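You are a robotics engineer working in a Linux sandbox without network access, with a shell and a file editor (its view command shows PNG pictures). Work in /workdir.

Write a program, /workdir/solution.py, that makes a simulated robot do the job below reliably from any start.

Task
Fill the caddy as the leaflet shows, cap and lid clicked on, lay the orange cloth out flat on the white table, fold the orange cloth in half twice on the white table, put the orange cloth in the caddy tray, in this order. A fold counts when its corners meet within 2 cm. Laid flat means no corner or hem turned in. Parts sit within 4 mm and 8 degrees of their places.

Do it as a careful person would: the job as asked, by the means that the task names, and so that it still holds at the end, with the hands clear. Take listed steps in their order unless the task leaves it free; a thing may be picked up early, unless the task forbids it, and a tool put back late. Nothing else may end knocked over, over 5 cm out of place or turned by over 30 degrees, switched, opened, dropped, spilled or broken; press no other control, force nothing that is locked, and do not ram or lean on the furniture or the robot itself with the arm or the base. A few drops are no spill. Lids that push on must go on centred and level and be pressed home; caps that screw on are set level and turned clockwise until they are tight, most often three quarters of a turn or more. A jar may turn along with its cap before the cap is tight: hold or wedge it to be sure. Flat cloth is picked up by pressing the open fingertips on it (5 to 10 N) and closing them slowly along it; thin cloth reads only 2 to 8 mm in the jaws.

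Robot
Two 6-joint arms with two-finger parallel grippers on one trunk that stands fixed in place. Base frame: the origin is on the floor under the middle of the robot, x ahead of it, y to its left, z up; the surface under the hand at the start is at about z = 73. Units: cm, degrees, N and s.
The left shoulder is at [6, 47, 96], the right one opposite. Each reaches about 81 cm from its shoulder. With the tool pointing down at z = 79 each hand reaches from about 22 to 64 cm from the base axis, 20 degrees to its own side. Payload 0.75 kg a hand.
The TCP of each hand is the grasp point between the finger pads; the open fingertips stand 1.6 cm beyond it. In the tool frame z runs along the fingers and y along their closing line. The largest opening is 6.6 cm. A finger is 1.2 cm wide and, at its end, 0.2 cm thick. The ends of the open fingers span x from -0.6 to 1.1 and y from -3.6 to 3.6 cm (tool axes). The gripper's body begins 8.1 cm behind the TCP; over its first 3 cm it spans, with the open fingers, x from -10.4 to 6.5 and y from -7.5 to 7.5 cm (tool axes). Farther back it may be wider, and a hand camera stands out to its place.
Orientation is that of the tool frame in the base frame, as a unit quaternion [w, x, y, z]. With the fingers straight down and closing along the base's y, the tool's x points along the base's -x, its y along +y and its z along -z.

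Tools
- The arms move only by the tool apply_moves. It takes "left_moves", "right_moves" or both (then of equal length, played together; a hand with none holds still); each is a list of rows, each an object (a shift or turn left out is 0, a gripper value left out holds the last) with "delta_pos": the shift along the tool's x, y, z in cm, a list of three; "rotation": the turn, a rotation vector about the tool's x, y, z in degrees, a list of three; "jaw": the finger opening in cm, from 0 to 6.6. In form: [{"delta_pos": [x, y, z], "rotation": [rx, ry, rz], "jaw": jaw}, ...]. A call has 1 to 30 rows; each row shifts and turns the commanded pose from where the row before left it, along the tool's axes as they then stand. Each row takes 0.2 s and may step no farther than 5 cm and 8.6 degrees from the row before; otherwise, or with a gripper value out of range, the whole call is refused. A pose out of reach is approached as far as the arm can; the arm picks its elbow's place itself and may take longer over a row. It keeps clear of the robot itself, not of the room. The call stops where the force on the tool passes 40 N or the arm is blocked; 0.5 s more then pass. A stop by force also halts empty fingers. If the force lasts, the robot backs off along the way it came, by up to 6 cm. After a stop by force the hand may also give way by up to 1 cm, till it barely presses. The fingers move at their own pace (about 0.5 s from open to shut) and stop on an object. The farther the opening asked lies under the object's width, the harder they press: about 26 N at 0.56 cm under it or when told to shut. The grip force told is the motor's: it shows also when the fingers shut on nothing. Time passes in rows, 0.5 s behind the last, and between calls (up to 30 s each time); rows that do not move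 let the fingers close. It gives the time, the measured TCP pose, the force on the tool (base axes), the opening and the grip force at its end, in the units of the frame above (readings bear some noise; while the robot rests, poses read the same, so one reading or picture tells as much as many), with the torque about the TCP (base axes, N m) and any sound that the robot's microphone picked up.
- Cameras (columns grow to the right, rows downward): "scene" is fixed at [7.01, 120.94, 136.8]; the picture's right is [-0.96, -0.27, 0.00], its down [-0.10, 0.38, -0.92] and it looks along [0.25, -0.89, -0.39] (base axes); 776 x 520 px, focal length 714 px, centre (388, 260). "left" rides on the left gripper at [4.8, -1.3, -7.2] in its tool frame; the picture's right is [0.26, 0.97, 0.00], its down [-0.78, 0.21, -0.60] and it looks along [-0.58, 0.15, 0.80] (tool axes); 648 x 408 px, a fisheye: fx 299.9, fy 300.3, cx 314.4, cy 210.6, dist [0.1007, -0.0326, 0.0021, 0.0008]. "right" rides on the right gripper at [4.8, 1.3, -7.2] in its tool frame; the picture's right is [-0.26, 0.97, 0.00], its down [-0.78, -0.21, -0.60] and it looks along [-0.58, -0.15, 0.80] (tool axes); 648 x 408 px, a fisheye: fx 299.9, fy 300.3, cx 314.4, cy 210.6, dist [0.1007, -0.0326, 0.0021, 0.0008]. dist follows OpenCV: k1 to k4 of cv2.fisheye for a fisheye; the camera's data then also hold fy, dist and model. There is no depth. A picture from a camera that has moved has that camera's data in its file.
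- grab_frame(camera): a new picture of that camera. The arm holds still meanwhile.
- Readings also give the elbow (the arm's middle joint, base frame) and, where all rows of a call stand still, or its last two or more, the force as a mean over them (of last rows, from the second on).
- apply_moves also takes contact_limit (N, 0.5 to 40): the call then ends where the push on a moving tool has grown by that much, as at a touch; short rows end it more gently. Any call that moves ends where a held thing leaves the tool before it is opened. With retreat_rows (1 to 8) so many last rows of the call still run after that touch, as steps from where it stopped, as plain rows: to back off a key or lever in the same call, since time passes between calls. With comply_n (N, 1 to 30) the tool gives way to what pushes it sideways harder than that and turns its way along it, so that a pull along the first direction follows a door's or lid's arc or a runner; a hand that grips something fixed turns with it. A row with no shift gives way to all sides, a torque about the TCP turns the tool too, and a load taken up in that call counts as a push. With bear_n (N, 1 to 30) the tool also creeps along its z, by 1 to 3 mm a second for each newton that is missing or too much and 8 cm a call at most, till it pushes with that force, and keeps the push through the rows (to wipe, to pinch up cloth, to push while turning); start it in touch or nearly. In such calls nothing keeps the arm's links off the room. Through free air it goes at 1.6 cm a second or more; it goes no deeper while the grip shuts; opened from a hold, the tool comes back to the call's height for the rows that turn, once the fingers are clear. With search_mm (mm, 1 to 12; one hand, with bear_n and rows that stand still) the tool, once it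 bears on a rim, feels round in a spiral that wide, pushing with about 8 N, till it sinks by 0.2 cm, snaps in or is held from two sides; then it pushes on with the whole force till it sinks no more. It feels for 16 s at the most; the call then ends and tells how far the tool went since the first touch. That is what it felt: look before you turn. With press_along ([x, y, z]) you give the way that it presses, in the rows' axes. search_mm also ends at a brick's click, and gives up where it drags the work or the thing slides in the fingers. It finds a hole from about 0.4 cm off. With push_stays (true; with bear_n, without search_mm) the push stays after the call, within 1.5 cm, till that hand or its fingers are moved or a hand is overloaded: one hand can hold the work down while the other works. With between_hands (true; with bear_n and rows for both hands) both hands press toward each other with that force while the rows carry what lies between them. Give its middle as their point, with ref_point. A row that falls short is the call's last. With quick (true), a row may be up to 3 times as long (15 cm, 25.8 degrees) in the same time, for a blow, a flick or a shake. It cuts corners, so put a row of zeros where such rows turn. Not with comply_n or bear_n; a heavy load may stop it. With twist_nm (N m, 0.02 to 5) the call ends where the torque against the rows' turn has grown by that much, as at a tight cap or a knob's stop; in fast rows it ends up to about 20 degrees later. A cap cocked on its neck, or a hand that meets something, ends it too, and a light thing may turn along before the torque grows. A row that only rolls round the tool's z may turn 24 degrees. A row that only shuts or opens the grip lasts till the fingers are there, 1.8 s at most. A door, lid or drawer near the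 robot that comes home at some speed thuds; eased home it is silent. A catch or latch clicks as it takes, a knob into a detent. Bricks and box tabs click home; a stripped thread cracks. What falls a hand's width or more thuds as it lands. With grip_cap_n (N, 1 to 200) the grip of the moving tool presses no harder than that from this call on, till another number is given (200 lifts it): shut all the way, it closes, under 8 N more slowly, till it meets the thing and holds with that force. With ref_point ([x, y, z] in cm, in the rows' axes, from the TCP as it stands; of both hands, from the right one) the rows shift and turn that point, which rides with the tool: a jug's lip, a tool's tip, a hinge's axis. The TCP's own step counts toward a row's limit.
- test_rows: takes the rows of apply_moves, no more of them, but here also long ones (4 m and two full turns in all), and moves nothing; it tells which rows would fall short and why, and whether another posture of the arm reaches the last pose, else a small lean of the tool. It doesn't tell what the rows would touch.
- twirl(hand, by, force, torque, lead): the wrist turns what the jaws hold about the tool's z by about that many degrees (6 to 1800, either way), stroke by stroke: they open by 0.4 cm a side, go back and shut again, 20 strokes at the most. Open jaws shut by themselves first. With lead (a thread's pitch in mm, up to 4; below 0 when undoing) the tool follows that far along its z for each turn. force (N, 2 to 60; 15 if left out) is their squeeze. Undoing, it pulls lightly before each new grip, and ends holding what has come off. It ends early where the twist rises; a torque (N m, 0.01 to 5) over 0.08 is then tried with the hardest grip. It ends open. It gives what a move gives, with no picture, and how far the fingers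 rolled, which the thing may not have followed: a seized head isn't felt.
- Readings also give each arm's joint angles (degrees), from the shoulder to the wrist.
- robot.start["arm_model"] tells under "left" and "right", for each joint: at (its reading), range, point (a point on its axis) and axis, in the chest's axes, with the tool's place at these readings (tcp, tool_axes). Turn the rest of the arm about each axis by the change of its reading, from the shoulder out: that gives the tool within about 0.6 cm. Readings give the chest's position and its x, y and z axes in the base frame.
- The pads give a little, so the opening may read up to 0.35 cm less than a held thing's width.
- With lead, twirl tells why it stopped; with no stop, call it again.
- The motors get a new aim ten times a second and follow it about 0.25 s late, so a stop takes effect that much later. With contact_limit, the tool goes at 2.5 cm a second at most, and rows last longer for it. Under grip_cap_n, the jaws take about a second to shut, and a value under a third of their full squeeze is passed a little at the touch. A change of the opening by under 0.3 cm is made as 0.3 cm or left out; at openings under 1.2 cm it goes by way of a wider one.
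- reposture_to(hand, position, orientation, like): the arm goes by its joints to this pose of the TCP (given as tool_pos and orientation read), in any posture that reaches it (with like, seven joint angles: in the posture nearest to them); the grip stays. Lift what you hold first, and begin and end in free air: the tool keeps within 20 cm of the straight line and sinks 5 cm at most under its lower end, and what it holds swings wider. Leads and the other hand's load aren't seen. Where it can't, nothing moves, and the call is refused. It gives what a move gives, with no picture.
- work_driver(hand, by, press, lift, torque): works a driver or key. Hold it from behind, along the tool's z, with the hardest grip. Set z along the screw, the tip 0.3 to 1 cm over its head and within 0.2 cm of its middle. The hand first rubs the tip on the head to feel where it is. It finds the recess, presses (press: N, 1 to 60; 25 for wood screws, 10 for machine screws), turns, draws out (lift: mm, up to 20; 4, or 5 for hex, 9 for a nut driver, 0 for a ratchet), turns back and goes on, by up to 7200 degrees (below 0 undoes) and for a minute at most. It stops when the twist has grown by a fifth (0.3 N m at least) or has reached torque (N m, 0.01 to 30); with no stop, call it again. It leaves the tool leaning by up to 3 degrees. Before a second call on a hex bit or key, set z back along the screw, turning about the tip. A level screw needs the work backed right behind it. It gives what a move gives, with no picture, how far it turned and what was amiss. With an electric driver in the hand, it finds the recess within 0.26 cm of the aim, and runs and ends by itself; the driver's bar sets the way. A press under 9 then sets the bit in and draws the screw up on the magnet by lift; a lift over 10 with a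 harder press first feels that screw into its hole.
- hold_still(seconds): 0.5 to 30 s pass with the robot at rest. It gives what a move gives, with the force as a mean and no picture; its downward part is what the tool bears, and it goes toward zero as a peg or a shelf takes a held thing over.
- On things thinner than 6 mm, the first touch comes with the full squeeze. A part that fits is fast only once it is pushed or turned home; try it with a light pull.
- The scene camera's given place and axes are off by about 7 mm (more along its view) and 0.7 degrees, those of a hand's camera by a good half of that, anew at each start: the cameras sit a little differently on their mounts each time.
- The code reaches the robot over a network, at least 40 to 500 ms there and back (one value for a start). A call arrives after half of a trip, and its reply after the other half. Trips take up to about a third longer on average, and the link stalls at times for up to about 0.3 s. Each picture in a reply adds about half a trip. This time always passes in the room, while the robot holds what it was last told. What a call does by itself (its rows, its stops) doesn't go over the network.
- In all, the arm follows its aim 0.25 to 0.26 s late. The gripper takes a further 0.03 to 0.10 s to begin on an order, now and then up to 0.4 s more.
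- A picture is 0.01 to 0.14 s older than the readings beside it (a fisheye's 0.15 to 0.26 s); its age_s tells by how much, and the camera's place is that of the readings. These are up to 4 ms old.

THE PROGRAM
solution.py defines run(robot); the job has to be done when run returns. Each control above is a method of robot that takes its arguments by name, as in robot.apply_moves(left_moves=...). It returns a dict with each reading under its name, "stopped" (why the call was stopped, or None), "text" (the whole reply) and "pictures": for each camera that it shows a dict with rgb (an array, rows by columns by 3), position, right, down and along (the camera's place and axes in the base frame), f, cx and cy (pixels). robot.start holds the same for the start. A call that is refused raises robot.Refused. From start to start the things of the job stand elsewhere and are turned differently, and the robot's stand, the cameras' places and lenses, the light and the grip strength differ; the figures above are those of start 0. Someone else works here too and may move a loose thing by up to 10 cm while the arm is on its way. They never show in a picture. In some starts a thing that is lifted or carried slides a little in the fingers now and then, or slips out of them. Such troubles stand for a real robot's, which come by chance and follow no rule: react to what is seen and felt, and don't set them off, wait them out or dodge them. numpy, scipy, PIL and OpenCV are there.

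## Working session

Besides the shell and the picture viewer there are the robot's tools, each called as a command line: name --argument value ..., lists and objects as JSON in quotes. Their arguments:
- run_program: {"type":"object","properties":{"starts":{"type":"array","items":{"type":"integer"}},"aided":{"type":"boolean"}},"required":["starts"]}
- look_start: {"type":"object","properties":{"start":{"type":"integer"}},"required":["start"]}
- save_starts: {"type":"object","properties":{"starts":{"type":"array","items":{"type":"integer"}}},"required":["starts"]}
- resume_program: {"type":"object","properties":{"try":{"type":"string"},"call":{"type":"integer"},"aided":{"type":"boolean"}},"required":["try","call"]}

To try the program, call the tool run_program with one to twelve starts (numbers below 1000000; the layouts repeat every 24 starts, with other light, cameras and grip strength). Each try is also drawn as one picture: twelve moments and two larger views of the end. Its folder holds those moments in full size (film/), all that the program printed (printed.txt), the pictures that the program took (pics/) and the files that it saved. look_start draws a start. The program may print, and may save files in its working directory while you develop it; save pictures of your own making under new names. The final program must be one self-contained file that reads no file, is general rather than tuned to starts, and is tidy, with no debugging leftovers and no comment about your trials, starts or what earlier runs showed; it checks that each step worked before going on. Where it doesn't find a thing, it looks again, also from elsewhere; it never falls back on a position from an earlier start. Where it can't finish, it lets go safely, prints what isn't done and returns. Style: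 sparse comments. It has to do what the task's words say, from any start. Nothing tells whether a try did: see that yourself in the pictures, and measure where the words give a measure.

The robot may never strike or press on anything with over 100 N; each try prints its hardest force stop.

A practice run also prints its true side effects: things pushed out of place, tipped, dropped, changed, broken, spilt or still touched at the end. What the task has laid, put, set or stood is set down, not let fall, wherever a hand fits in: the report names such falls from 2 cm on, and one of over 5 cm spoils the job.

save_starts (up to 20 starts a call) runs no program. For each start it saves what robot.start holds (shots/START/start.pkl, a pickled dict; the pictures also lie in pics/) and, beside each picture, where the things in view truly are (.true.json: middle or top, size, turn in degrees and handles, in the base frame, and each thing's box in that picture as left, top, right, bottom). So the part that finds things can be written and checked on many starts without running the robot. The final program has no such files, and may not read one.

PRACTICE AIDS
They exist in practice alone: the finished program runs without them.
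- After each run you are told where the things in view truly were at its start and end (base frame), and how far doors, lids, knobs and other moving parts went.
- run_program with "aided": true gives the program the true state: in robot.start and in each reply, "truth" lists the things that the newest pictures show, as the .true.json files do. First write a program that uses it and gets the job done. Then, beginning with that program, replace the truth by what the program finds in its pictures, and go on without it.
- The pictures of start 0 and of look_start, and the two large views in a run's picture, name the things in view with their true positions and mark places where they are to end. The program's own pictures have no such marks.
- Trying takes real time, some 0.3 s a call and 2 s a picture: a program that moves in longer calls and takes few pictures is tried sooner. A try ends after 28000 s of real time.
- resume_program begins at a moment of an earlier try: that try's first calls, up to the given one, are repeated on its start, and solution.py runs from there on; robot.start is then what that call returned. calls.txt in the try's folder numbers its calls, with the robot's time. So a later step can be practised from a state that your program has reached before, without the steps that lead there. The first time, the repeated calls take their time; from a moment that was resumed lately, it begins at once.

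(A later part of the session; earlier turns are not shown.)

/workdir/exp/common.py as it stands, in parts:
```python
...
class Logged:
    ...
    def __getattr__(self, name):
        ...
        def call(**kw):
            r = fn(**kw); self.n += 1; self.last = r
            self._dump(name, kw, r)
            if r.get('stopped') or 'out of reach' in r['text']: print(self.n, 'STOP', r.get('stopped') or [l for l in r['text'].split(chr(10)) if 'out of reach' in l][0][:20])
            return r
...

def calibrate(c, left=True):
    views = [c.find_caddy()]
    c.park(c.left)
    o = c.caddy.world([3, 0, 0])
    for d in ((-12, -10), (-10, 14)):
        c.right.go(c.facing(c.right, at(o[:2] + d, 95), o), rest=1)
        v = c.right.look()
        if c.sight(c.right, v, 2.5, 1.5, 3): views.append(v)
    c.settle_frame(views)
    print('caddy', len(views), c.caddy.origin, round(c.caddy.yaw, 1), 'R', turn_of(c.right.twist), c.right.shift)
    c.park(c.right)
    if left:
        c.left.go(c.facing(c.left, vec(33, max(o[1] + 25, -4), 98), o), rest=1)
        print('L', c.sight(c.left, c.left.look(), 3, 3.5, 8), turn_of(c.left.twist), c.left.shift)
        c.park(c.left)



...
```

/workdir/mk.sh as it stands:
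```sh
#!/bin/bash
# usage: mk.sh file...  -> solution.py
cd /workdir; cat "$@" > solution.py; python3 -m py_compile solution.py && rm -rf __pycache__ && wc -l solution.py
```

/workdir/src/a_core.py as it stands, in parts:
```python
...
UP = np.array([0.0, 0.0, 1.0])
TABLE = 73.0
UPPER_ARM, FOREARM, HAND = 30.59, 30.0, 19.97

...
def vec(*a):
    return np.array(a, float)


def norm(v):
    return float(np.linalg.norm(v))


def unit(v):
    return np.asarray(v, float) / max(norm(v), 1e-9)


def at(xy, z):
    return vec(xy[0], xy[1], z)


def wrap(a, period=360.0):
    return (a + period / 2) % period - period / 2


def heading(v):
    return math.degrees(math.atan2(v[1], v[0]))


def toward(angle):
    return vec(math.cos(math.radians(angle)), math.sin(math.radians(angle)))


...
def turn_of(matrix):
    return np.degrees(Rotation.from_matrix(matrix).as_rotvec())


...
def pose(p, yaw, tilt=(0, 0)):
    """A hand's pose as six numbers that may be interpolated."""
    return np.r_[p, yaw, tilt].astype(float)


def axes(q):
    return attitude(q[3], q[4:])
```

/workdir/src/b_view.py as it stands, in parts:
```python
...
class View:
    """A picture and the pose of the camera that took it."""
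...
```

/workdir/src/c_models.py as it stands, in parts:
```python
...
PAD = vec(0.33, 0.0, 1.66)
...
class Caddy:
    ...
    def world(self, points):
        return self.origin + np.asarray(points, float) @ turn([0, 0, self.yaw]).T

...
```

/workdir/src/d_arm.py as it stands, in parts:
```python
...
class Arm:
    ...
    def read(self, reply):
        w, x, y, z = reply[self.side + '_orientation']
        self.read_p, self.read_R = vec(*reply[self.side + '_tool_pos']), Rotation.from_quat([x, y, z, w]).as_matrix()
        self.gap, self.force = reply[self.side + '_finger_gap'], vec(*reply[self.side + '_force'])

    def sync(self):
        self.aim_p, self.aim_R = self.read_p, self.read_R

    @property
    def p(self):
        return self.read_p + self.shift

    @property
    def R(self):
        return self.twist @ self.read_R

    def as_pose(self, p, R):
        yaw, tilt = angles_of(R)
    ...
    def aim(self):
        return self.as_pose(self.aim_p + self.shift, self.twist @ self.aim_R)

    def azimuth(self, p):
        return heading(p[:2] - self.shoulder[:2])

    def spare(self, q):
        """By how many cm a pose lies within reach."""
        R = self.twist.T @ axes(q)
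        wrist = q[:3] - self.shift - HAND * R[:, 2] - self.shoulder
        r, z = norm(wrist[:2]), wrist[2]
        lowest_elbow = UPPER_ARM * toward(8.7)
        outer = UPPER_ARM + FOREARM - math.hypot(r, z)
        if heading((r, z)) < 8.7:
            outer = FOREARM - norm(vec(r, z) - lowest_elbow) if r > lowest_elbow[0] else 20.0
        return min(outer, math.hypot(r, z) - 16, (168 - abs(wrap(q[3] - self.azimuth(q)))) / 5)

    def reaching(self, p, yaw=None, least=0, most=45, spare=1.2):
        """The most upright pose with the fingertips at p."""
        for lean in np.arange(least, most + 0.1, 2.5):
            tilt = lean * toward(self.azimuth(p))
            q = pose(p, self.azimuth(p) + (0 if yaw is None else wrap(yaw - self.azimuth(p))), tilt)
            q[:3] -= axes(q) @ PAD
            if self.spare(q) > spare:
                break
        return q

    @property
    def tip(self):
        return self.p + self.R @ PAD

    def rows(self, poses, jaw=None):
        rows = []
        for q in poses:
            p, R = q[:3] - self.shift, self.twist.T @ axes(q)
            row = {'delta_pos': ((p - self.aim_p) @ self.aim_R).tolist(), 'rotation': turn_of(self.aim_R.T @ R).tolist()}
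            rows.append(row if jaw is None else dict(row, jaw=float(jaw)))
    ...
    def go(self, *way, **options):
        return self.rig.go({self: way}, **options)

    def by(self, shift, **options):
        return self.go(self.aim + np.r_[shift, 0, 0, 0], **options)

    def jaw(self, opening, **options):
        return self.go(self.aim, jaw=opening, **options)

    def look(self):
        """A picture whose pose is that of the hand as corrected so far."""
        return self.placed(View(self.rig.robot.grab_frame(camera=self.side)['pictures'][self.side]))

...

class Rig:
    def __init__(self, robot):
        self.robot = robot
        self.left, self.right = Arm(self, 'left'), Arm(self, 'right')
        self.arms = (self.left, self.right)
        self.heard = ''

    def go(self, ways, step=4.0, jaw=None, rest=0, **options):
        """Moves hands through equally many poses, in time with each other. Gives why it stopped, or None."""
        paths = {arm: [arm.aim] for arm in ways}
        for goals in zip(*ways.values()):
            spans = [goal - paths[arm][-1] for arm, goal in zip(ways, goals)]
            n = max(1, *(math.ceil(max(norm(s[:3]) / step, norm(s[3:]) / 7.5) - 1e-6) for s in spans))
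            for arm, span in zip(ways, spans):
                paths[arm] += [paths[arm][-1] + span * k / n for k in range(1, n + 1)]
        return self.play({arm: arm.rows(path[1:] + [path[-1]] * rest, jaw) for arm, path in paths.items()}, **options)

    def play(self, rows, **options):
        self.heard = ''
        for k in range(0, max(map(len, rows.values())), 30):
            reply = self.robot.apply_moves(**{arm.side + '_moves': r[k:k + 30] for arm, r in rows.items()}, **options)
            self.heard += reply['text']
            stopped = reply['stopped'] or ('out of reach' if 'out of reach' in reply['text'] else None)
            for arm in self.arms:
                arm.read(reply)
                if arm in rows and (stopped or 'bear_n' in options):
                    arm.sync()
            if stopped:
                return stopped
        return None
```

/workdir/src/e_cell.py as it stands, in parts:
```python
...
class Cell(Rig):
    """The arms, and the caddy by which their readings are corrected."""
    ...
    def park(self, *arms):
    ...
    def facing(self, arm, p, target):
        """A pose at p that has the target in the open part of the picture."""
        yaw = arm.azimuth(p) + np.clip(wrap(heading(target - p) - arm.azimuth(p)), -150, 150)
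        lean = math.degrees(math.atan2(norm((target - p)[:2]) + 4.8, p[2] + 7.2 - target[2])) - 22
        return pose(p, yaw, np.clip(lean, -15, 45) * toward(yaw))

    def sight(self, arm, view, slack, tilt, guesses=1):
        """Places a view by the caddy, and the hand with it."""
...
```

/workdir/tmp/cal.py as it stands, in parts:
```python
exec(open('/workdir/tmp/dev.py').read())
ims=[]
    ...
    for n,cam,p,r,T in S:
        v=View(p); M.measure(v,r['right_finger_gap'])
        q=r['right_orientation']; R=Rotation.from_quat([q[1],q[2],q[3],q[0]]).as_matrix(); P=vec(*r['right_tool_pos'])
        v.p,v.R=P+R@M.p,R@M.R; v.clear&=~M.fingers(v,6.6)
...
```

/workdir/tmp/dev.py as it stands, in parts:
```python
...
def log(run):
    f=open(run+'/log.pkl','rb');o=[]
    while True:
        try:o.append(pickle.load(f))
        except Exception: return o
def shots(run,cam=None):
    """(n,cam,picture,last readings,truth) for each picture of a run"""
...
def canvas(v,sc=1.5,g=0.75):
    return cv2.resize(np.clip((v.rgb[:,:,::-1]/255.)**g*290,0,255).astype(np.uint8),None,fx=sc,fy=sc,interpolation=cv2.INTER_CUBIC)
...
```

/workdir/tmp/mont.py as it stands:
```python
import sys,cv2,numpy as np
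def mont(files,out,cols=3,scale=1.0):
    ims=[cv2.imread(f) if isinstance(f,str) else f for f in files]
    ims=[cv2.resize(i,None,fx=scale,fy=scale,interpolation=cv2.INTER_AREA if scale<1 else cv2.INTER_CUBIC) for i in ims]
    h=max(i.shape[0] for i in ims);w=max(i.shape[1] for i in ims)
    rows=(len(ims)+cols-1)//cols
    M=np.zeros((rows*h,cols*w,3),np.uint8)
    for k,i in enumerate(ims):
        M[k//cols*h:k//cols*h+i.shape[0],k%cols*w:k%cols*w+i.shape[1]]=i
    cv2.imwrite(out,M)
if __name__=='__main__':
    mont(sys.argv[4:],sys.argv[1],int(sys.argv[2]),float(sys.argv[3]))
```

View /workdir/tmp/a.png

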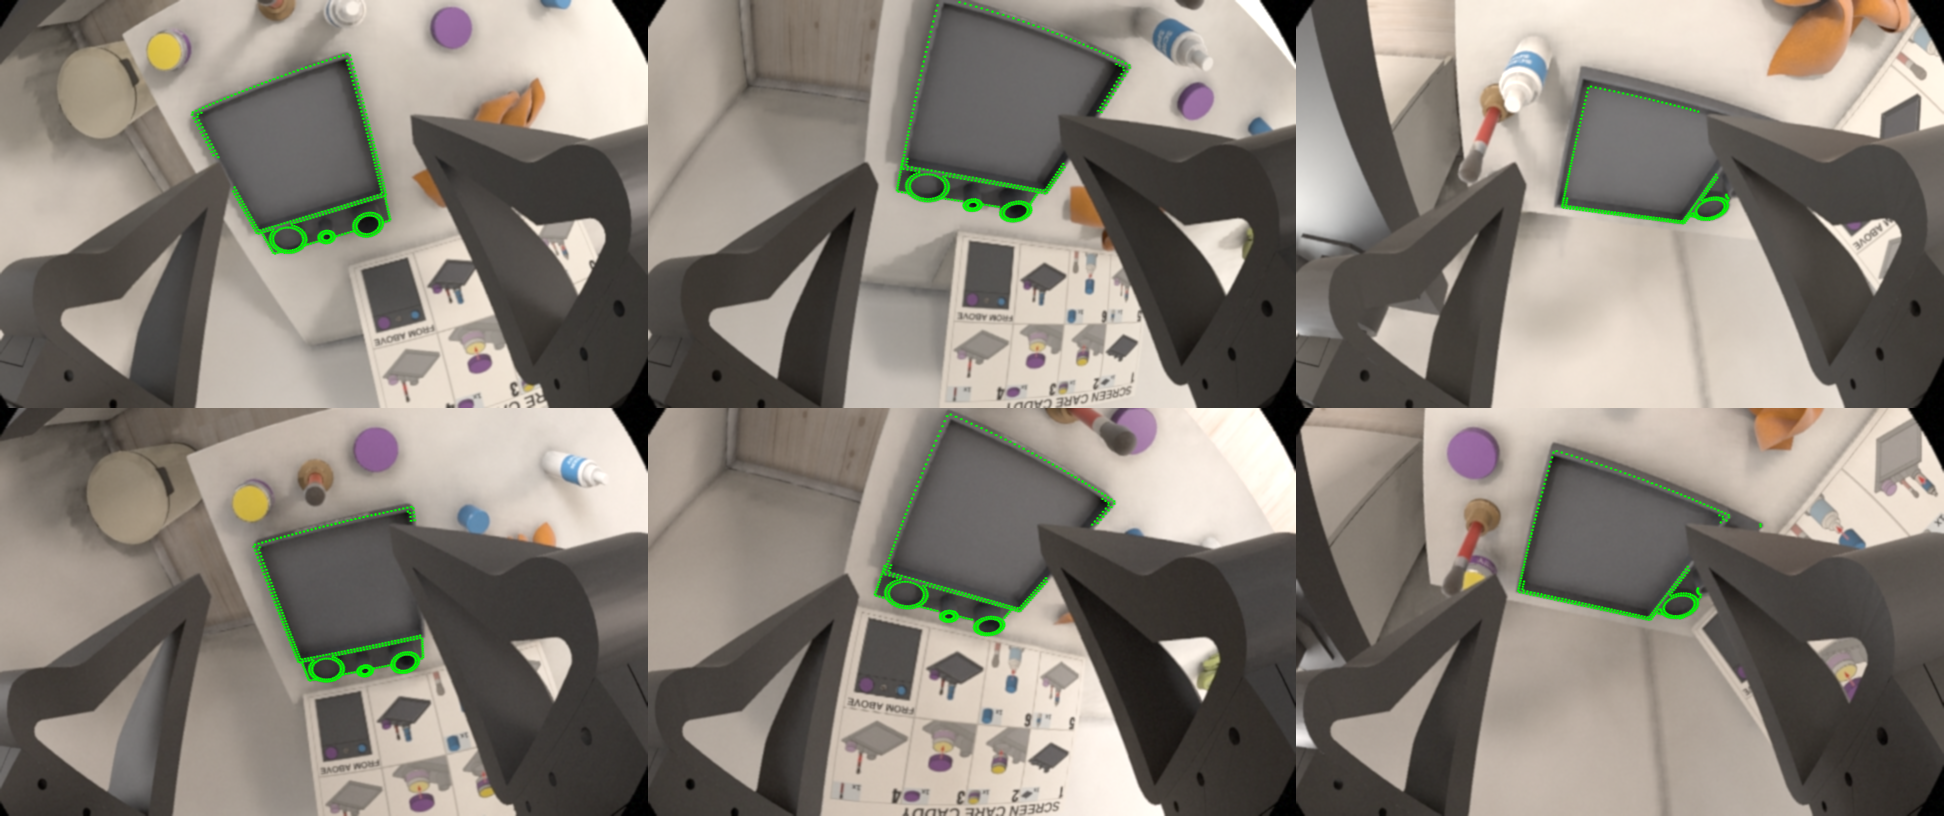

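```bash
cd /workdir
python3 - <<'E'
s=open('src/d_arm.py').read()
i=s.index("    def spare(self, q):"); j=s.index("    @property\n    def tip")
s=s[:i]+'''    def spare(self, q):
        """By about how many cm a pose lies within reach."""
        along = self.twist.T @ axes(q)[:, 2]
        wrist = q[:3] - self.shift - HAND * along - self.shoulder
        r, z, span = norm(wrist[:2]), wrist[2], norm(wrist)
        rise = heading((r, z)) + math.degrees(math.acos(min(1.0, span / (UPPER_ARM + FOREARM))))
        elbow = UPPER_ARM * toward(rise)
        bend = math.degrees(math.acos(unit(wrist - at(elbow[0] * unit(wrist[:2]), elbow[1])) @ along))
        outer = UPPER_ARM + FOREARM - span
        if heading((r, z)) < LOWEST_RISE and r > UPPER_ARM:
            outer = FOREARM - norm(vec(r, z) - UPPER_ARM * toward(LOWEST_RISE))
        return min(outer, span - 16, (bend - 15) / 5, (124 - bend) / 3, (170 - abs(wrap(q[3] - self.azimuth(q)))) / 5)

    def eased(self, q, spare=1.0, most=70):
        """The pose, leaned outward about the fingertips as far as is needed to reach it."""
        tip, best = q[:3] + axes(q) @ PAD, q
        for lean in np.arange(0, most - norm(q[4:]), 1.5):
            leaned = pose(tip, q[3], q[4:] + lean * toward(self.azimuth(tip)))
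            leaned[:3] -= axes(leaned) @ PAD
            best = max(best, leaned, key=self.spare)
            if self.spare(best) >= spare:
                break
        return best

    def tip_at(self, p, yaw=None, tilt=(0, 0)):
        q = pose(p, self.azimuth(p) + (0 if yaw is None else wrap(yaw - self.azimuth(p))), tilt)
        q[:3] -= axes(q) @ PAD
        return self.eased(q)

'''+s[j:]
i=s.index("        paths = {arm: [arm.aim] for arm in ways}"); j=s.index("    def play(")
s=s[:i]+'''        paths = in_steps({arm: [arm.aim, *way] for arm, way in ways.items()}, step, 7.0)
        paths = in_steps({arm: path[:1] + [arm.eased(q, 0.5) for q in path[1:]] for arm, path in paths.items()}, 4.9, 8.2)
        return self.play({arm: arm.rows(path[1:] + [path[-1]] * rest, jaw) for arm, path in paths.items()}, **options)

'''+s[j:]
s=s.replace('''class Rig:''','''def in_steps(paths, cm, degrees):
    fine = {arm: path[:1] for arm, path in paths.items()}
    for goals in list(zip(*paths.values()))[1:]:
        spans = [goal - fine[arm][-1] for arm, goal in zip(paths, goals)]
        n = max(1, *(math.ceil(max(norm(s[:3]) / cm, norm(s[3:]) / degrees)) for s in spans))
        for arm, span in zip(paths, spans):
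            fine[arm] += [fine[arm][-1] + span * k / n for k in range(1, n + 1)]
    return fine


class Rig:''')
open('src/d_arm.py','w').write(s)
s=open('src/a_core.py').read()
s=s.replace("UPPER_ARM, FOREARM, HAND = 30.59, 30.0, 19.97","UPPER_ARM, FOREARM, HAND, LOWEST_RISE = 30.59, 30.0, 19.97, 8.7")
open('src/a_core.py','w').write(s)
s=open('exp/common.py').read()
s=s[:s.index('def calibrate')]
s=s.replace("print(self.n, 'STOP', r.get('stopped') or","note(self.n, 'STOP', (r.get('stopped') or '')[:90] or")
s+='''
_notes = open('notes.txt', 'w')
def note(*a):
    print(*[round(float(x), 2) if isinstance(x, (float, np.floating)) else x for x in a], file=_notes, flush=True)


def calibrate(c):
    """aided: caddy from the truth"""
    robot = c.robot
    t = robot.truth['caddy tray']; c.caddy = Caddy(t['top'][:2], t['yaw'] + 90)
    ok = c.sight(c.right, c.first[c.right], 1.5, 3.5, 8)
    note('R', ok, turn_of(c.right.twist), c.right.shift)
    c.park(c.right)
    o = c.caddy.world([3, 0, 0])
    c.left.go(c.facing(c.left, vec(30, max(o[1] + 22, -8), 98), o), rest=1)
    v = c.left.look()
    t = robot.truth['caddy tray']; c.caddy = Caddy(t['top'][:2], t['yaw'] + 90)
    note('L', c.sight(c.left, v, 0.6, 3.5, 8), turn_of(c.left.twist), c.left.shift)
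    for a in c.arms: a.shift = np.zeros(3)
    c.park(c.left)


def clear_parts(c):
    o = c.caddy.origin; k = 0
    for n in ['screen spray', 'putty tin', 'spray cap', 'putty lid']:
        t = c.robot.truth.get(n)
        if t is None or t['centre'][1] < o[1] + 9: continue
        p = vec(*t['centre']); z = max(73.4, t['foot_top_z'][1] - 3)
        arm = c.right
        if norm(p[:2] - arm.shoulder[:2]) < 67:
            to = o + [(-4, 4, -4, 4)[k], (-4, -4, 4, 4)[k], 0]; k += 1
        else:
            arm = c.left; to = vec(28.5 + 6 * (n == 'spray cap'), o[1] + 68, 0)
        q = arm.tip_at(at(p, z)); arm.go(q + lift(20), q + lift(3), q, jaw=6.6); arm.jaw(0, rest=3)
        g = arm.tip_at(at(to, z + 1), None, q[4:])
        arm.go(q + lift(16), g + lift(16), g); arm.jaw(6.6, rest=2); arm.by([0, 0, 14]); 
        if arm is c.left: c.park(arm)
    c.park(c.right)


def cloth(robot):
    t = robot.truth['orange cloth']
    return np.array(t['own_corners']), t


def lift(z):
    return vec(0, 0, z, 0, 0, 0)


def pinch(c, arm, xy, yaw=None, opening=4.0, force=6, top=78, per_row=0.5):
    q = arm.tip_at(at(xy, TABLE), yaw)
    arm.go(q + lift(top - TABLE + 4), q + lift(0.8), jaw=opening)
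    rows = [{}] * 5 + [{'jaw': float(j)} for j in np.linspace(opening, 0, int(opening / per_row) + 1)[1:]] + [{}] * 2
    c.play({arm: rows}, bear_n=force, press_along=(-UP @ arm.R).tolist())
    g0 = arm.gap; t0 = arm.tip
    arm.by([0, 0, 3], step=1.5)
    note(c.robot.n, 'pinch', arm.side, np.round(xy, 1), 'open', opening, 'F', force, 'lean', round(norm(q[4:])), '->', t0 - at(xy, TABLE), 'gap', g0, arm.gap)
    return arm.gap > 0.06


def top_view(c, arm, target):
    d = unit(at(arm.shoulder - target, 0))
    p = at(target + 12 * d, 110)
    yaw = heading(-d)
    q = pose(p, yaw, -8 * toward(yaw))
    while arm.spare(q) < 1: q[:2] += d[:2]; q[4:] += 1.0 * toward(yaw)
    arm.go(q, jaw=6.6, rest=1, step=4.8)
    return arm.look()
'''
open('exp/common.py','w').write(s)
E
cat > exp/c3.py <<'E'

def peek(c):
    c.robot.grab_frame(camera='scene'); return cloth(c.robot)

def get_corner(c, arm, k, toward_k=None):
    for opening, inset, F in ((4, 2.5, 6), (5, 3, 9), (5.5, 3.5, 9), (6.5, 3, 9)):
        arm.go(arm.tip_at(at(cloth(c.robot)[0][k], 88)), jaw=6.6, rest=1); arm.look()
        C, t = cloth(c.robot)
        g = C[k, :2] + inset * unit((vec(*t['centre']) - C[k])[:2])
        if pinch(c, arm, g, opening=opening, force=F):
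            arm.look(); note('   corners from tip', np.linalg.norm(cloth(c.robot)[0] - arm.tip, axis=1)); return True
    return False

def both(c, x, y, half, z):
    return {a: [a.tip_at(vec(x, y + a.sign * half, z), a.aim[3])] for a in c.arms}

def stretch(c, x, y, z, first, last):
    c.go(both(c, x, y, first, z), rest=2)
    note('before', c.left.force, c.right.force)
    for h in np.arange(first + 1, last + 0.1, 1.0):
        c.go(both(c, x, y, h, z), rest=2, step=0.5)
        pull = (c.right.force[1] - c.left.force[1]) / 2
        note('  span', 2 * h, norm(c.left.tip - c.right.tip), c.left.force, c.right.force, c.left.gap, c.right.gap)
        if pull > 9 or min(c.left.gap, c.right.gap) < 0.06: break
    return h - 1.5

def lay(c, x0, x1, y, half, z0):
    ways = {a: [] for a in c.arms}
    for x, z in ((x0, z0), (x0 + 0.45 * (x1 - x0), 73 + 0.45 * (z0 - 73)), (x0 + 0.85 * (x1 - x0), 76), (x1, 73.8)):
        for a, w in both(c, x, y, half, z).items(): ways[a] += w
    c.go(ways, step=2.5)
    c.go({a: [a.aim] for a in c.arms}, jaw=3, rest=2)
    c.go({a: [a.aim + lift(3), a.aim + lift(12)] for a in c.arms})

def run(robot):
    robot = Logged(robot)
    c = Cell(robot)
    calibrate(c); clear_parts(c)
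    L, R = c.left, c.right
    y0 = max(0, c.caddy.origin[1] + 29)
    C, t = cloth(robot)
    k = int(np.argmin(C[:, 1]))
    if not get_corner(c, R, k): return
    R.go(R.tip_at(at(R.tip, 100)), R.tip_at(vec(42, y0 + 5, 111)), rest=3); peek(c)
    R.go(*[R.tip_at(vec(42, y0 + y, z)) for y, z in ((8, 104), (0, 90), (-10, 80), (-17, 76))], step=3)
    top_view(c, L, vec(42, y0, 73)); note('laid', np.roll(cloth(robot)[0], -k, 0).ravel())
    if not get_corner(c, L, (k + 2) % 4): return
    half = stretch(c, 48, y0, 95, 11, 18); peek(c); note('hang', np.roll(cloth(robot)[0], -k, 0).ravel())
    lay(c, 52, 33, y0, half, 92)
    c.park(R); top_view(c, L, vec(42, y0, 73)); C, t = cloth(robot); note('triangle', np.roll(C, -k, 0).ravel(), t['lies_open'])
    j = max(((k + 1) % 4, (k + 3) % 4), key=lambda j: C[j, 0])
    if not get_corner(c, L, j): return
    L.go(L.tip_at(vec(48, y0 + 12, 84), L.aim[3]))
    R.go(R.tip_at(vec(36, y0 - 16, 92)), rest=1); R.look()
    if not get_corner(c, R, k): return
    half = stretch(c, 50, y0, 102, 7, 13); peek(c); note('hang', np.roll(cloth(robot)[0], -k, 0).ravel())
    lay(c, 55, 31, y0, half, 98)
    c.park(R); top_view(c, L, vec(42, y0, 73)); C, t = cloth(robot); note('flat', np.roll(C, -k, 0).ravel(), t['lies_open'])
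E
./mk.sh src/*.py exp/common.py exp/c3.py
```

```text
896 solution.py
```

run_program --starts '[0,1,9,17]' --aided true

```text
start 0: the program ran to its end; ended at 178 s after 90 calls; force stops 0; side effects: none; picture: runs/008_start0/film.png
truly, at the start (base frame, cm): screen spray middle [31.5, -15.2, 77.8], turned 131.0 degrees; dust brush middle [28.4, -21.0, 79.1], turned -84.0 degrees; putty tin middle [28.5, -33.4, 74.8], turned -22.0 degrees; spray cap middle [34.3, 11.9, 74.5], turned 134.0 degrees; putty lid middle [36.2, -3.2, 73.6], turned 49.0 degrees; orange cloth middle [53.6, 0.9, 74.7], its own corners [[44.5, 8.4, 74.0], [47.2, 2.6, 73.1], [54.4, -11.3, 73.1], [58.9, 3.6, 75.0]], 30% lying open; white table top [56.8, 28.0, 73.0], turned -90.0 degrees; caddy tray top [45.3, -25.0, 73.6], turned -90.0 degrees; brush stand middle [28.4, -21.0, 74.2], turned -84.0 degrees; cleaning caddy middle [48.2, -25.0, 74.8], turned -90.0 degrees; leaflet middle [77.2, -3.2, 86.3], turned -91.0 degrees; green t-shirt middle [50.2, 49.2, 76.5], its own corners (two of the hem, then the upper outer ends) [[52.6, 43.1, 73.1], [47.9, 48.2, 73.1], [51.2, 59.9, 73.1], [54.0, 51.6, 73.1]], the middle of its top edge [52.3, 50.7, 80.7], 17% lying open
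truly, at the end (base frame, cm): screen spray middle [40.9, -28.6, 78.4], turned 113.0 degrees; dust brush middle [28.4, -21.0, 79.1], turned -84.0 degrees; putty tin middle [28.5, -33.4, 74.8], turned -22.0 degrees; spray cap middle [50.0, -29.1, 75.1], turned 97.0 degrees; putty lid middle [41.1, -20.6, 74.2], turned 27.0 degrees; orange cloth middle [40.9, 2.0, 73.4], its own corners [[50.3, 14.9, 73.1], [51.2, -12.3, 73.1], [32.3, -9.9, 74.1], [38.6, 10.1, 73.1]], 72% lying open; white table top [56.8, 28.0, 73.0], turned -90.0 degrees; caddy tray top [45.3, -25.0, 73.6], turned -90.0 degrees; brush stand middle [28.4, -21.0, 74.2], turned -84.0 degrees; cleaning caddy middle [48.2, -25.0, 74.8], turned -90.0 degrees

start 1: the program ran to its end; ended at 136 s after 86 calls; force stops 0; side effects: screen cloth is still touched; picture: runs/008_start1/film.png
truly, at the start (base frame, cm): screen spray middle [28.9, -20.0, 77.8], turned -38.0 degrees; dust brush middle [32.2, -35.8, 79.1], turned -92.0 degrees; putty tin middle [31.8, -43.1, 74.8], turned -101.0 degrees; spray cap middle [28.8, -10.6, 74.5], turned 57.0 degrees; putty lid middle [41.8, -21.4, 73.6], turned -86.0 degrees; orange cloth middle [54.5, -11.1, 74.5], its own corners [[43.1, -7.2, 73.7], [48.4, -10.7, 73.1], [60.1, -19.0, 73.1], [59.4, -6.1, 74.7]], 30% lying open; white table top [56.8, 18.0, 73.0], turned -90.0 degrees; caddy tray top [45.3, -35.0, 73.6], turned -90.0 degrees; brush stand middle [32.2, -35.8, 74.2], turned -92.0 degrees; cleaning caddy middle [48.2, -35.0, 74.8], turned -90.0 degrees
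truly, at the end (base frame, cm): screen spray middle [28.1, -19.3, 77.8], turned -40.0 degrees; dust brush middle [32.2, -35.8, 79.1], turned -92.0 degrees; putty tin middle [31.8, -43.1, 74.8], turned -101.0 degrees; spray cap middle [49.1, -38.9, 75.1], turned -4.0 degrees; putty lid middle [41.4, -31.0, 74.2], turned -97.0 degrees; orange cloth middle [42.0, -17.4, 74.2], its own corners [[48.2, -14.4, 73.0], [50.5, -13.6, 74.7], [29.1, -25.4, 74.1], [44.5, -17.8, 75.4]], 29% lying open; caddy tray top [45.3, -35.0, 73.6], turned -90.0 degrees; cleaning caddy middle [48.2, -35.0, 74.8], turned -90.0 degrees; brush stand middle [32.2, -35.8, 74.2], turned -92.0 degrees; leaflet middle [78.3, -25.8, 86.3], turned -90.0 degrees

start 9: the program ran to its end; ended at 102 s after 35 calls; force stops 0; side effects: none; picture: runs/008_start9/film.png
truly, at the start (base frame, cm): screen spray middle [31.4, -27.0, 77.8], turned -32.0 degrees; dust brush middle [28.9, -36.9, 79.1], turned -80.0 degrees; putty tin middle [30.3, -44.1, 74.8], turned -168.0 degrees; spray cap middle [33.3, 2.5, 74.5], turned -54.0 degrees; putty lid middle [35.8, -19.7, 73.6], turned -5.0 degrees; orange cloth middle [53.0, -12.6, 75.1], its own corners [[47.0, -4.6, 73.4], [48.3, -11.4, 73.1], [56.7, -22.2, 73.1], [53.6, -8.9, 73.1]], 20% lying open; white table top [56.8, 18.0, 73.0], turned -90.0 degrees; caddy tray top [45.3, -35.0, 73.6], turned -90.0 degrees; brush stand middle [28.9, -36.9, 74.2], turned -80.0 degrees; cleaning caddy middle [48.2, -35.0, 74.8], turned -90.0 degrees; green t-shirt middle [50.2, 39.1, 76.5], its own corners (two of the hem, then the upper outer ends) [[52.6, 33.1, 73.1], [47.9, 38.2, 73.1], [51.2, 49.9, 73.1], [54.1, 41.6, 73.1]],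 the middle of its top edge [52.4, 40.7, 80.7], 17% lying open
truly, at the end (base frame, cm): screen spray middle [31.4, -27.0, 77.8], turned -32.0 degrees; dust brush middle [28.9, -36.9, 79.1], turned -80.0 degrees; putty tin middle [30.3, -44.1, 74.8], turned -168.0 degrees; spray cap middle [41.6, -38.7, 75.1], turned -100.0 degrees; putty lid middle [49.1, -39.0, 74.2], turned -36.0 degrees; orange cloth middle [53.6, -14.2, 74.4], its own corners [[46.9, -4.7, 73.1], [48.1, -10.9, 73.1], [57.5, -25.6, 73.1], [55.4, -9.8, 73.4]], 27% lying open; white table top [56.8, 18.0, 73.0], turned -90.0 degrees; caddy tray top [45.3, -35.0, 73.6], turned -90.0 degrees; cleaning caddy middle [48.2, -35.0, 74.8], turned -90.0 degrees; leaflet middle [74.0, -24.5, 86.3], turned -96.0 degrees; green t-shirt middle [50.2, 39.1, 76.5], its own corners (two of the hem, then the upper outer ends) [[52.6, 33.1, 73.1], [47.9, 38.2, 73.1], [51.2, 49.9, 73.1], [54.1, 41.6, 73.1]], the middle of its top edge [52.4, 40.7, 80.7], 17% lying open; brush stand middle [28.9, -36.9, 74.2], turned -80.0 degrees

start 17: the program ran to its end; ended at 182 s after 82 calls; force stops 0; side effects: screen cloth is still touched; picture: runs/008_start17/film.png
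truly, at the start (base frame, cm): screen spray middle [35.5, 5.0, 77.8], turned 71.0 degrees; dust brush middle [30.3, -19.3, 79.1], turned -77.0 degrees; putty tin middle [29.9, -28.9, 74.8], turned -161.0 degrees; spray cap middle [34.7, 15.0, 74.5], turned 107.0 degrees; putty lid middle [33.6, -2.0, 73.6], turned 162.0 degrees; orange cloth middle [51.4, 8.1, 74.5], its own corners [[43.4, 16.3, 73.6], [45.6, 10.0, 73.0], [54.4, -1.9, 73.1], [63.0, 13.5, 75.6]], 33% lying open; white table top [56.8, 33.0, 73.0], turned -90.0 degrees; caddy tray top [45.3, -20.0, 73.6], turned -90.0 degrees; brush stand middle [30.3, -19.3, 74.2], turned -77.0 degrees; cleaning caddy middle [48.2, -20.0, 74.8], turned -90.0 degrees; leaflet middle [76.3, -1.2, 86.3], turned -96.0 degrees
truly, at the end (base frame, cm): screen spray middle [40.4, -23.8, 78.4], turned 44.0 degrees; dust brush middle [30.3, -19.3, 79.1], turned -77.0 degrees; putty tin middle [29.9, -28.9, 74.8], turned -161.0 degrees; spray cap middle [34.2, 46.9, 74.5], turned 160.0 degrees; putty lid middle [29.9, -14.5, 73.6], turned -107.0 degrees; orange cloth middle [45.6, 21.8, 76.1], its own corners [[47.5, 39.8, 73.3], [49.2, 20.5, 82.7], [49.6, 7.4, 73.5], [50.6, 19.9, 83.5]], 25% lying open; white table top [56.8, 33.0, 73.0], turned -90.0 degrees; caddy tray top [45.3, -20.0, 73.6], turned -90.0 degrees; cleaning caddy middle [48.2, -20.0, 74.8], turned -90.0 degrees; leaflet middle [76.3, -1.2, 86.3], turned -96.0 degrees; green t-shirt middle [50.2, 54.1, 76.5], its own corners (two of the hem, then the upper outer ends) [[52.6, 48.1, 73.1], [47.9, 53.2, 73.1], [51.2, 64.9, 73.1], [54.1, 56.6, 73.1]], the middle of its top edge [52.4, 55.7, 80.7], 17% lying open; brush stand middle [30.3, -19.3, 74.2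], turned -77.0 degrees
```

```bash
cd /workdir; for s in 0 1 9 17; do echo == $s; cut -c1-170 runs/008_start$s/notes.txt; done
```

```text
== 0
R True [ 4.03  0.35 -4.03] [-0.49  0.43  0.34]
L True [ 1.01 -1.91 -3.12] [-0.12 -0.    0.3 ]
25 pinch right [54.2 -8.8] open 4 F 6 lean 12 -> [ 0.74  0.19 -0.07] gap 0.2 0.16
   corners from tip [20.13 13.79  1.56 13.94]
laid [ 40.9 -15.1  74.3  45.6   2.4  73.4  41.   13.5  73.1  43.   -2.   73.1]
36 pinch left [41.1 11. ] open 4 F 6 lean 0 -> [ 0.47 -0.57  0.15] gap 0.16 0.16
   corners from tip [ 2.84 13.25 26.02  9.84]
before [-3.7  2.6 -2. ] [-6.1 -6.3 -1.6]
  span 24.0 23.86 [ 7.  -4.6  0.5] [-3.1 -3.8 -1.3] 0.16 0.16
  span 26.0 25.81 [ 6.5 -5.1  0.2] [-3.1 -1.5 -1.9] 0.16 0.16
  span 28.0 27.24 [ 6.6 -4.6  0.7] [-2.2 -1.4 -0.9] 0.16 0.16
  span 30.0 28.52 [ 5.3 -6.1  0.8] [-7.1 -3.5 -1.3] 0.16 0.2
  span 32.0 29.52 [ 5.7 -7.6  0.6] [-0.9  3.8 -0.9] 0.16 0.16
  span 34.0 30.2 [  5.2 -10.1  -0.3] [ 5.9 12.   0.5] 0.16 0.2
hang [ 45.7 -12.5  92.4  48.1   8.8  80.1  45.5  24.4  87.5  45.9   6.2  78.7]
triangle [ 30.8 -10.6  74.1  44.8   9.9  73.1  31.9  28.3  75.   46.3   7.1  73.1] 0.47
56 pinch left [43.8  7.5] open 4 F 6 lean 0 -> [0.06 0.1  0.25] gap 0.24 0.24
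   corners from tip [23.15  3.08 21.89  1.48]
65 pinch right [47.9 -0.1] open 4 F 6 lean 16 -> [ 0.35 -0.18 -0.13] gap 0.0 0.0
70 pinch right [47.8  1.1] open 5 F 9 lean 18 -> [ 0.21 -0.32 -0.11] gap 0.0 0.0
75 pinch right [48.   1.1] open 5.5 F 9 lean 18 -> [ 0.01 -0.15 -0.11] gap 0.16 0.16
   corners from tip [32.97  7.76  0.63 17.4 ]
before [-6.   5.9 -3.1] [-0.3  0.4 -2.5]
  span 16.0 15.52 [-1.8  1.  -1.6] [ 3.  3. -1.] 0.24 0.16
  span 18.0 17.25 [-5.   2.5 -1.7] [ 2.6  2.9 -0.8] 0.24 0.16
  span 20.0 19.18 [-5.6  3.5 -2.2] [4.  5.4 0.4] 0.24 0.16
  span 22.0 19.74 [-3.8  0.4 -1.3] [5.9 9.1 1.6] 0.24 0.16
  span 24.0 20.07 [ 2.1 -8.1  0.8] [5.4 9.8 0.5] 0.24 0.16
  span 26.0 20.53 [ 2.5 -9.3  0.3] [-2.4  5.8 -2.5] 0.32 0.16
hang [47.8 -7.4 99.7 48.9 12.8 98.5 47.6 18.  76.7 47.5 -8.7 78.1]
85 STOP stopped in row 17 (left hand): the held thing left the tool; the commanded pose is now the
flat [ 32.3  -9.9  74.1  38.6  10.1  73.1  50.3  14.9  73.1  51.2 -12.3  73.1] 0.72
== 1
R True [1.43 1.91 1.19] [-0.14 -0.4   0.2 ]
L True [-1.69  3.84  3.93] [0.05 0.23 0.01]
7 STOP stopped in row 5 (right hand): the held thing left the tool; the commanded pose is now the
25 pinch right [ 58.7 -17. ] open 4 F 6 lean 6 -> [0.39 0.41 0.15] gap 0.18 0.18
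   corners from tip [18.17 11.83  3.92 10.84]
laid [ 42.1 -19.4  73.1  43.5   0.5  74.8  41.4  -0.1  73.   45.1   3.   74.1]
34 STOP left hand out of rea
35 STOP left hand out of rea
36 pinch left [40.8 -2.5] open 4 F 6 lean 6 -> [-0.1  -0.17  5.67] gap 4.0 4.0
   corners from tip [ 6.75  8.76 18.57  6.11]
before [-1.   0.4 -2.5] [-5.9 -6.8 -2.4]
  span 24.0 23.67 [ 6.6 -5.6  0.2] [8.1 8.  1.3] 4.0 0.16
  span 26.0 25.7 [ 7.3 -5.1  1.1] [6.6 6.1 0.4] 4.0 0.16
  span 28.0 27.7 [ 6.  -5.5  1.7] [7.3 6.4 1.2] 4.0 0.16
  span 30.0 29.69 [ 5.7 -5.   0.8] [5.7 6.  0.3] 4.0 0.16
  span 32.0 31.56 [ 4.8 -5.   0.4] [5.7 5.2 1.5] 4.0 0.16
  span 34.0 33.6 [ 6.5 -4.8  0.7] [ 6.9  5.5 -0.1] 4.0 0.16
  span 36.0 35.7 [ 5.9 -4.8  1. ] [6.3 5.2 1.5] 4.0 0.16
hang [ 49.4 -23.6  94.4  51.  -15.   76.7  48.1 -13.   73.1  51.9  -9.4  73.6]
triangle [ 29.7 -24.4  75.2  44.7 -17.8  75.3  47.9 -13.8  73.1  51.8 -12.6  74.9] 0.28
55 STOP left hand out of rea
56 STOP left hand out of rea
57 STOP left hand out of rea
57 pinch left [ 49.6 -13.7] open 4 F 6 lean 53 -> [-0.02  0.14  0.95] gap 0.44 0.44
   corners from tip [ 1.44  2.73 22.52  6.59]
59 STOP left hand out of rea
66 pinch right [ 32.1 -23.2] open 4 F 6 lean 0 -> [-0.07 -0.14  0.68] gap 0.0 0.0
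71 pinch right [ 32.6 -23.2] open 5 F 9 lean 0 -> [0.15 0.34 0.79] gap 0.21 0.21
   corners from tip [19.03 22.64  3.26 13.31]
73 STOP left hand out of rea
before [-0.5 -0.1 -0.9] [-0.5 -0.4 -3.2]
74 STOP left hand out of rea
  span 16.0 19.21 [ 0.8 -0.8 -0.7] [-0.7 -0.4 -1.9] 0.44 0.21
75 STOP left hand out of rea
  span 18.0 19.08 [ 0.5 -0.2  1.3] [-0.8  1.1 -3. ] 0.44 0.21
76 STOP left hand out of rea
  span 20.0 19.0 [ 0.2 -0.5  1.9] [-0.7  0.2 -2.5] 0.44 0.21
77 STOP left hand out of rea
  span 22.0 18.91 [-2.4  0.7  4.1] [-0.6 -0.5 -2.3] 0.44 0.21
78 STOP left hand out of rea
  span 24.0 18.91 [-1.6  0.3  3.2] [-0.8 -0.3 -2.4] 0.44 0.21
79 STOP left hand out of rea
  span 26.0 18.83 [-0.7 -0.6  3.7] [-0.6  0.5 -2.7] 0.44 0.21
hang [ 31.2 -24.5  78.8  44.1 -17.3  75.7  48.5 -13.9  73.   52.2 -12.3  74.1]
81 STOP left hand out of rea
82 STOP left hand out of rea
83 STOP left hand out of rea
85 STOP left hand out of rea
flat [ 29.1 -25.4  74.1  44.5 -17.8  75.4  48.2 -14.4  73.   50.5 -13.6  74.7] 0.29
== 9
R True [-2.58 -0.13  3.94] [-0.02 -0.44 -0.1 ]
L True [ 0.79  0.66 -0.9 ] [ 0.09  0.28 -0.06]
20 pinch right [ 55.8 -19.9] open 4 F 6 lean 0 -> [0.49 0.27 0.16] gap 0.18 0.0
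25 pinch right [ 55.6 -20.2] open 5 F 9 lean 0 -> [0.12 0.44 0.21] gap 0.0 0.0
30 pinch right [ 55.9 -20.8] open 5.5 F 9 lean 0 -> [-0.02 -0.01  0.18] gap 0.0 0.0
35 pinch right [ 56.8 -22.5] open 6.5 F 9 lean 0 -> [ 0.24 -0.49  0.15] gap 0.0 0.0
== 17
R True [ 0.59 -1.53 -2.06] [0.1  0.54 0.43]
L True [ 3.24 -0.09 -0.19] [ 0.44  0.59 -0.58]
18 STOP stopped in row 7 (right hand): the held thing left the tool; the commanded pose is now the
26 pinch right [53.7  0.5] open 4 F 6 lean 28 -> [0.62 0.69 0.23] gap 0.19 0.19
   corners from tip [18.91 12.62  1.89 15.81]
laid [ 41.1 -10.5  73.4  45.2   3.3  73.2  32.2  18.6  73.1  38.2   7.6  73.2]
37 pinch left [33.3 16.4] open 4 F 6 lean 0 -> [ 0.14 -0.27  0.13] gap 0.32 0.16
   corners from tip [ 2.61 10.4  28.11 17.97]
before [-6.1  3.5 -0.7] [-6.5 -6.8 -1.3]
  span 24.0 23.44 [ 4.9 -3.6  0.2] [-8.  -6.6 -2.1] 0.16 0.19
  span 26.0 25.44 [ 5.6 -3.5  1. ] [4.2 4.6 1. ] 0.16 0.19
  span 28.0 27.64 [ 5.9 -3.9  0.3] [-3.9 -3.  -1.9] 0.16 0.19
  span 30.0 29.48 [ 4.4 -2.9  0.3] [ 1.5  2.5 -1.3] 0.16 0.19
  span 32.0 31.26 [ 5.5 -4.  -1. ] [ 1.5  3.1 -0.5] 0.16 0.19
  span 34.0 32.46 [ 4.9 -4.7 -0.4] [-6.2 -4.4 -2.5] 0.16 0.19
  span 36.0 33.32 [ 4.9 -6.7  0. ] [3.6 7.  0.8] 0.16 0.19
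hang [46.9 -9.8 92.9 46.1  6.  81.5 46.3 27.6 94.8 44.   7.7 79.6]
triangle [34.1 -9.5 73.1 44.7  4.4 73.1 32.2 26.  73.2 45.2  6.7 73.1] 0.36
58 pinch left [42.7  6.7] open 4 F 6 lean 0 -> [-0.01 -0.27  0.1 ] gap 0.22 0.22
   corners from tip [21.71  1.72 17.97  3.37]
65 STOP right hand out of re
67 pinch right [50.4  9.6] open 4 F 6 lean 69 -> [ 0.17 -1.7   4.76] gap 0.0 0.0
68 STOP right hand out of re
72 pinch right [50.2 10.1] open 5 F 9 lean 69 -> [1.27 0.88 2.76] gap 0.0 0.0
73 STOP right hand out of re
77 pinch right [49.5 11. ] open 5.5 F 9 lean 69 -> [1.14 0.89 2.64] gap 0.0 0.0
78 STOP right hand out of re
82 pinch right [49.  10.1] open 6.5 F 9 lean 69 -> [1.12 0.66 2.69] gap 0.0 0.0
```

View /workdir/runs/008_start0/film.png

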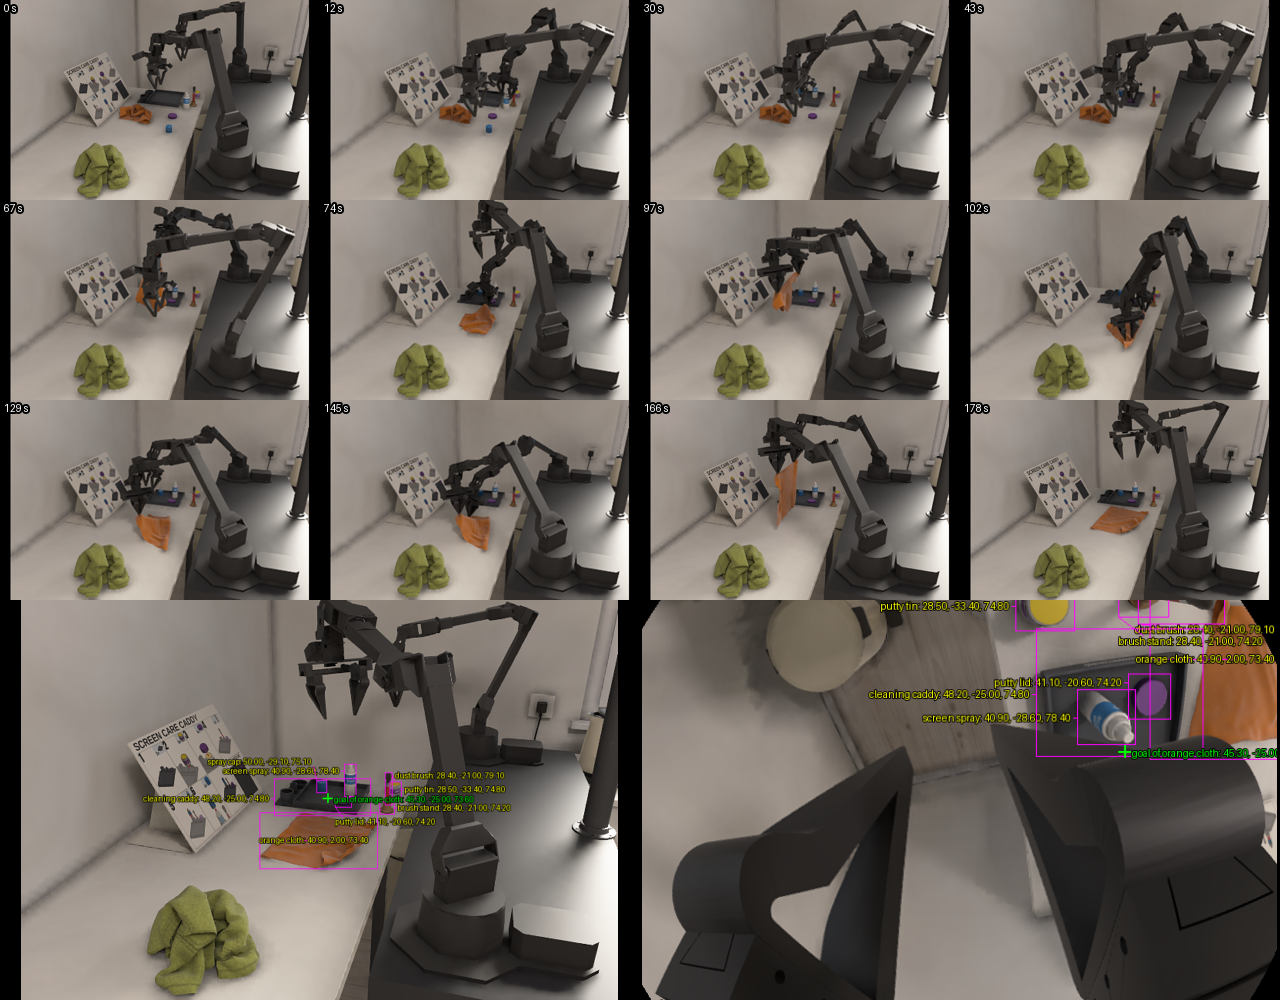

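```bash
cd /workdir && python3 - <<'E'
exec(open('/workdir/tmp/dev.py').read())
ims=[]
for run,cam,sel in (('runs/008_start9','right',slice(1,5)),('runs/008_start0','right',slice(3,9))):
    L=log(run); print(L[-1][4], [ (e[0],e[3]['time']) for e in L if 'time' in e[3]][-1])
    for n,c,p,r,T in shots(run,cam)[sel]:
        v=View(p); im=canvas(v,1); 
        cv2.putText(im,f'{run[-2:]} {n}',(10,30),0,1,(0,0,255),2); ims.append(im[:260,100:560])
mont(ims,'tmp/a.png',4,1.0)
for e in log('runs/008_start9')[17:36]:
    r=e[3]
    if 'time' in r: print(e[0],r['time'],r['right_tool_pos'],r['right_force'],r['right_finger_gap'],r['right_grasp_force'],[l for l in r['text'].split('\n') if not l.startswith(('left','right','chest','time'))])
E
```

```text
498.11850666999817 (35, 102.2)
854.6939995288849 (89, 177.4)
18 43.0 [56.4, -19.78, 75.85] [1.1, 0.2, 1.2] 3.96 0.1 []
19 58.1 [56.55, -19.45, 74.83] [0.5, 0.5, 6.9] 0.18 1.2 []
20 60.0 [55.71, -19.95, 75.6] [0.4, 0.2, -1.6] 0.0 25.8 []
21 61.8 [56.23, -23.56, 87.44] [-1.7, -0.2, -1.7] 6.61 0.0 []
23 64.1 [55.76, -20.2, 75.18] [1.2, 0.9, 2.2] 5.0 0.0 []
24 68.5 [55.96, -19.56, 74.87] [1.1, 1.8, 12.2] 0.0 25.1 []
25 69.8 [55.1, -20.09, 75.22] [3.7, 2.2, -3.1] 0.0 25.6 []
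26 71.6 [57.01, -25.17, 86.57] [-0.3, 0.0, -2.0] 6.55 0.0 []
28 73.9 [56.1, -21.25, 74.89] [0.6, -1.0, 7.3] 5.45 0.0 []
29 79.7 [56.17, -20.67, 74.84] [1.8, 1.3, 12.7] 0.0 25.7 []
30 81.0 [55.41, -21.26, 75.44] [5.9, 2.4, -2.1] 0.0 25.5 []
31 82.8 [57.87, -26.12, 86.67] [-0.9, -0.7, -2.1] 6.61 0.0 []
33 85.2 [57.13, -22.16, 75.41] [0.8, 2.2, 5.5] 6.57 0.1 []
34 101.0 [57.36, -22.85, 74.81] [3.2, 0.2, 12.9] 0.0 26.0 []
35 102.2 [56.49, -23.27, 75.32] [5.4, 3.0, -2.4] 0.0 26.3 []
```

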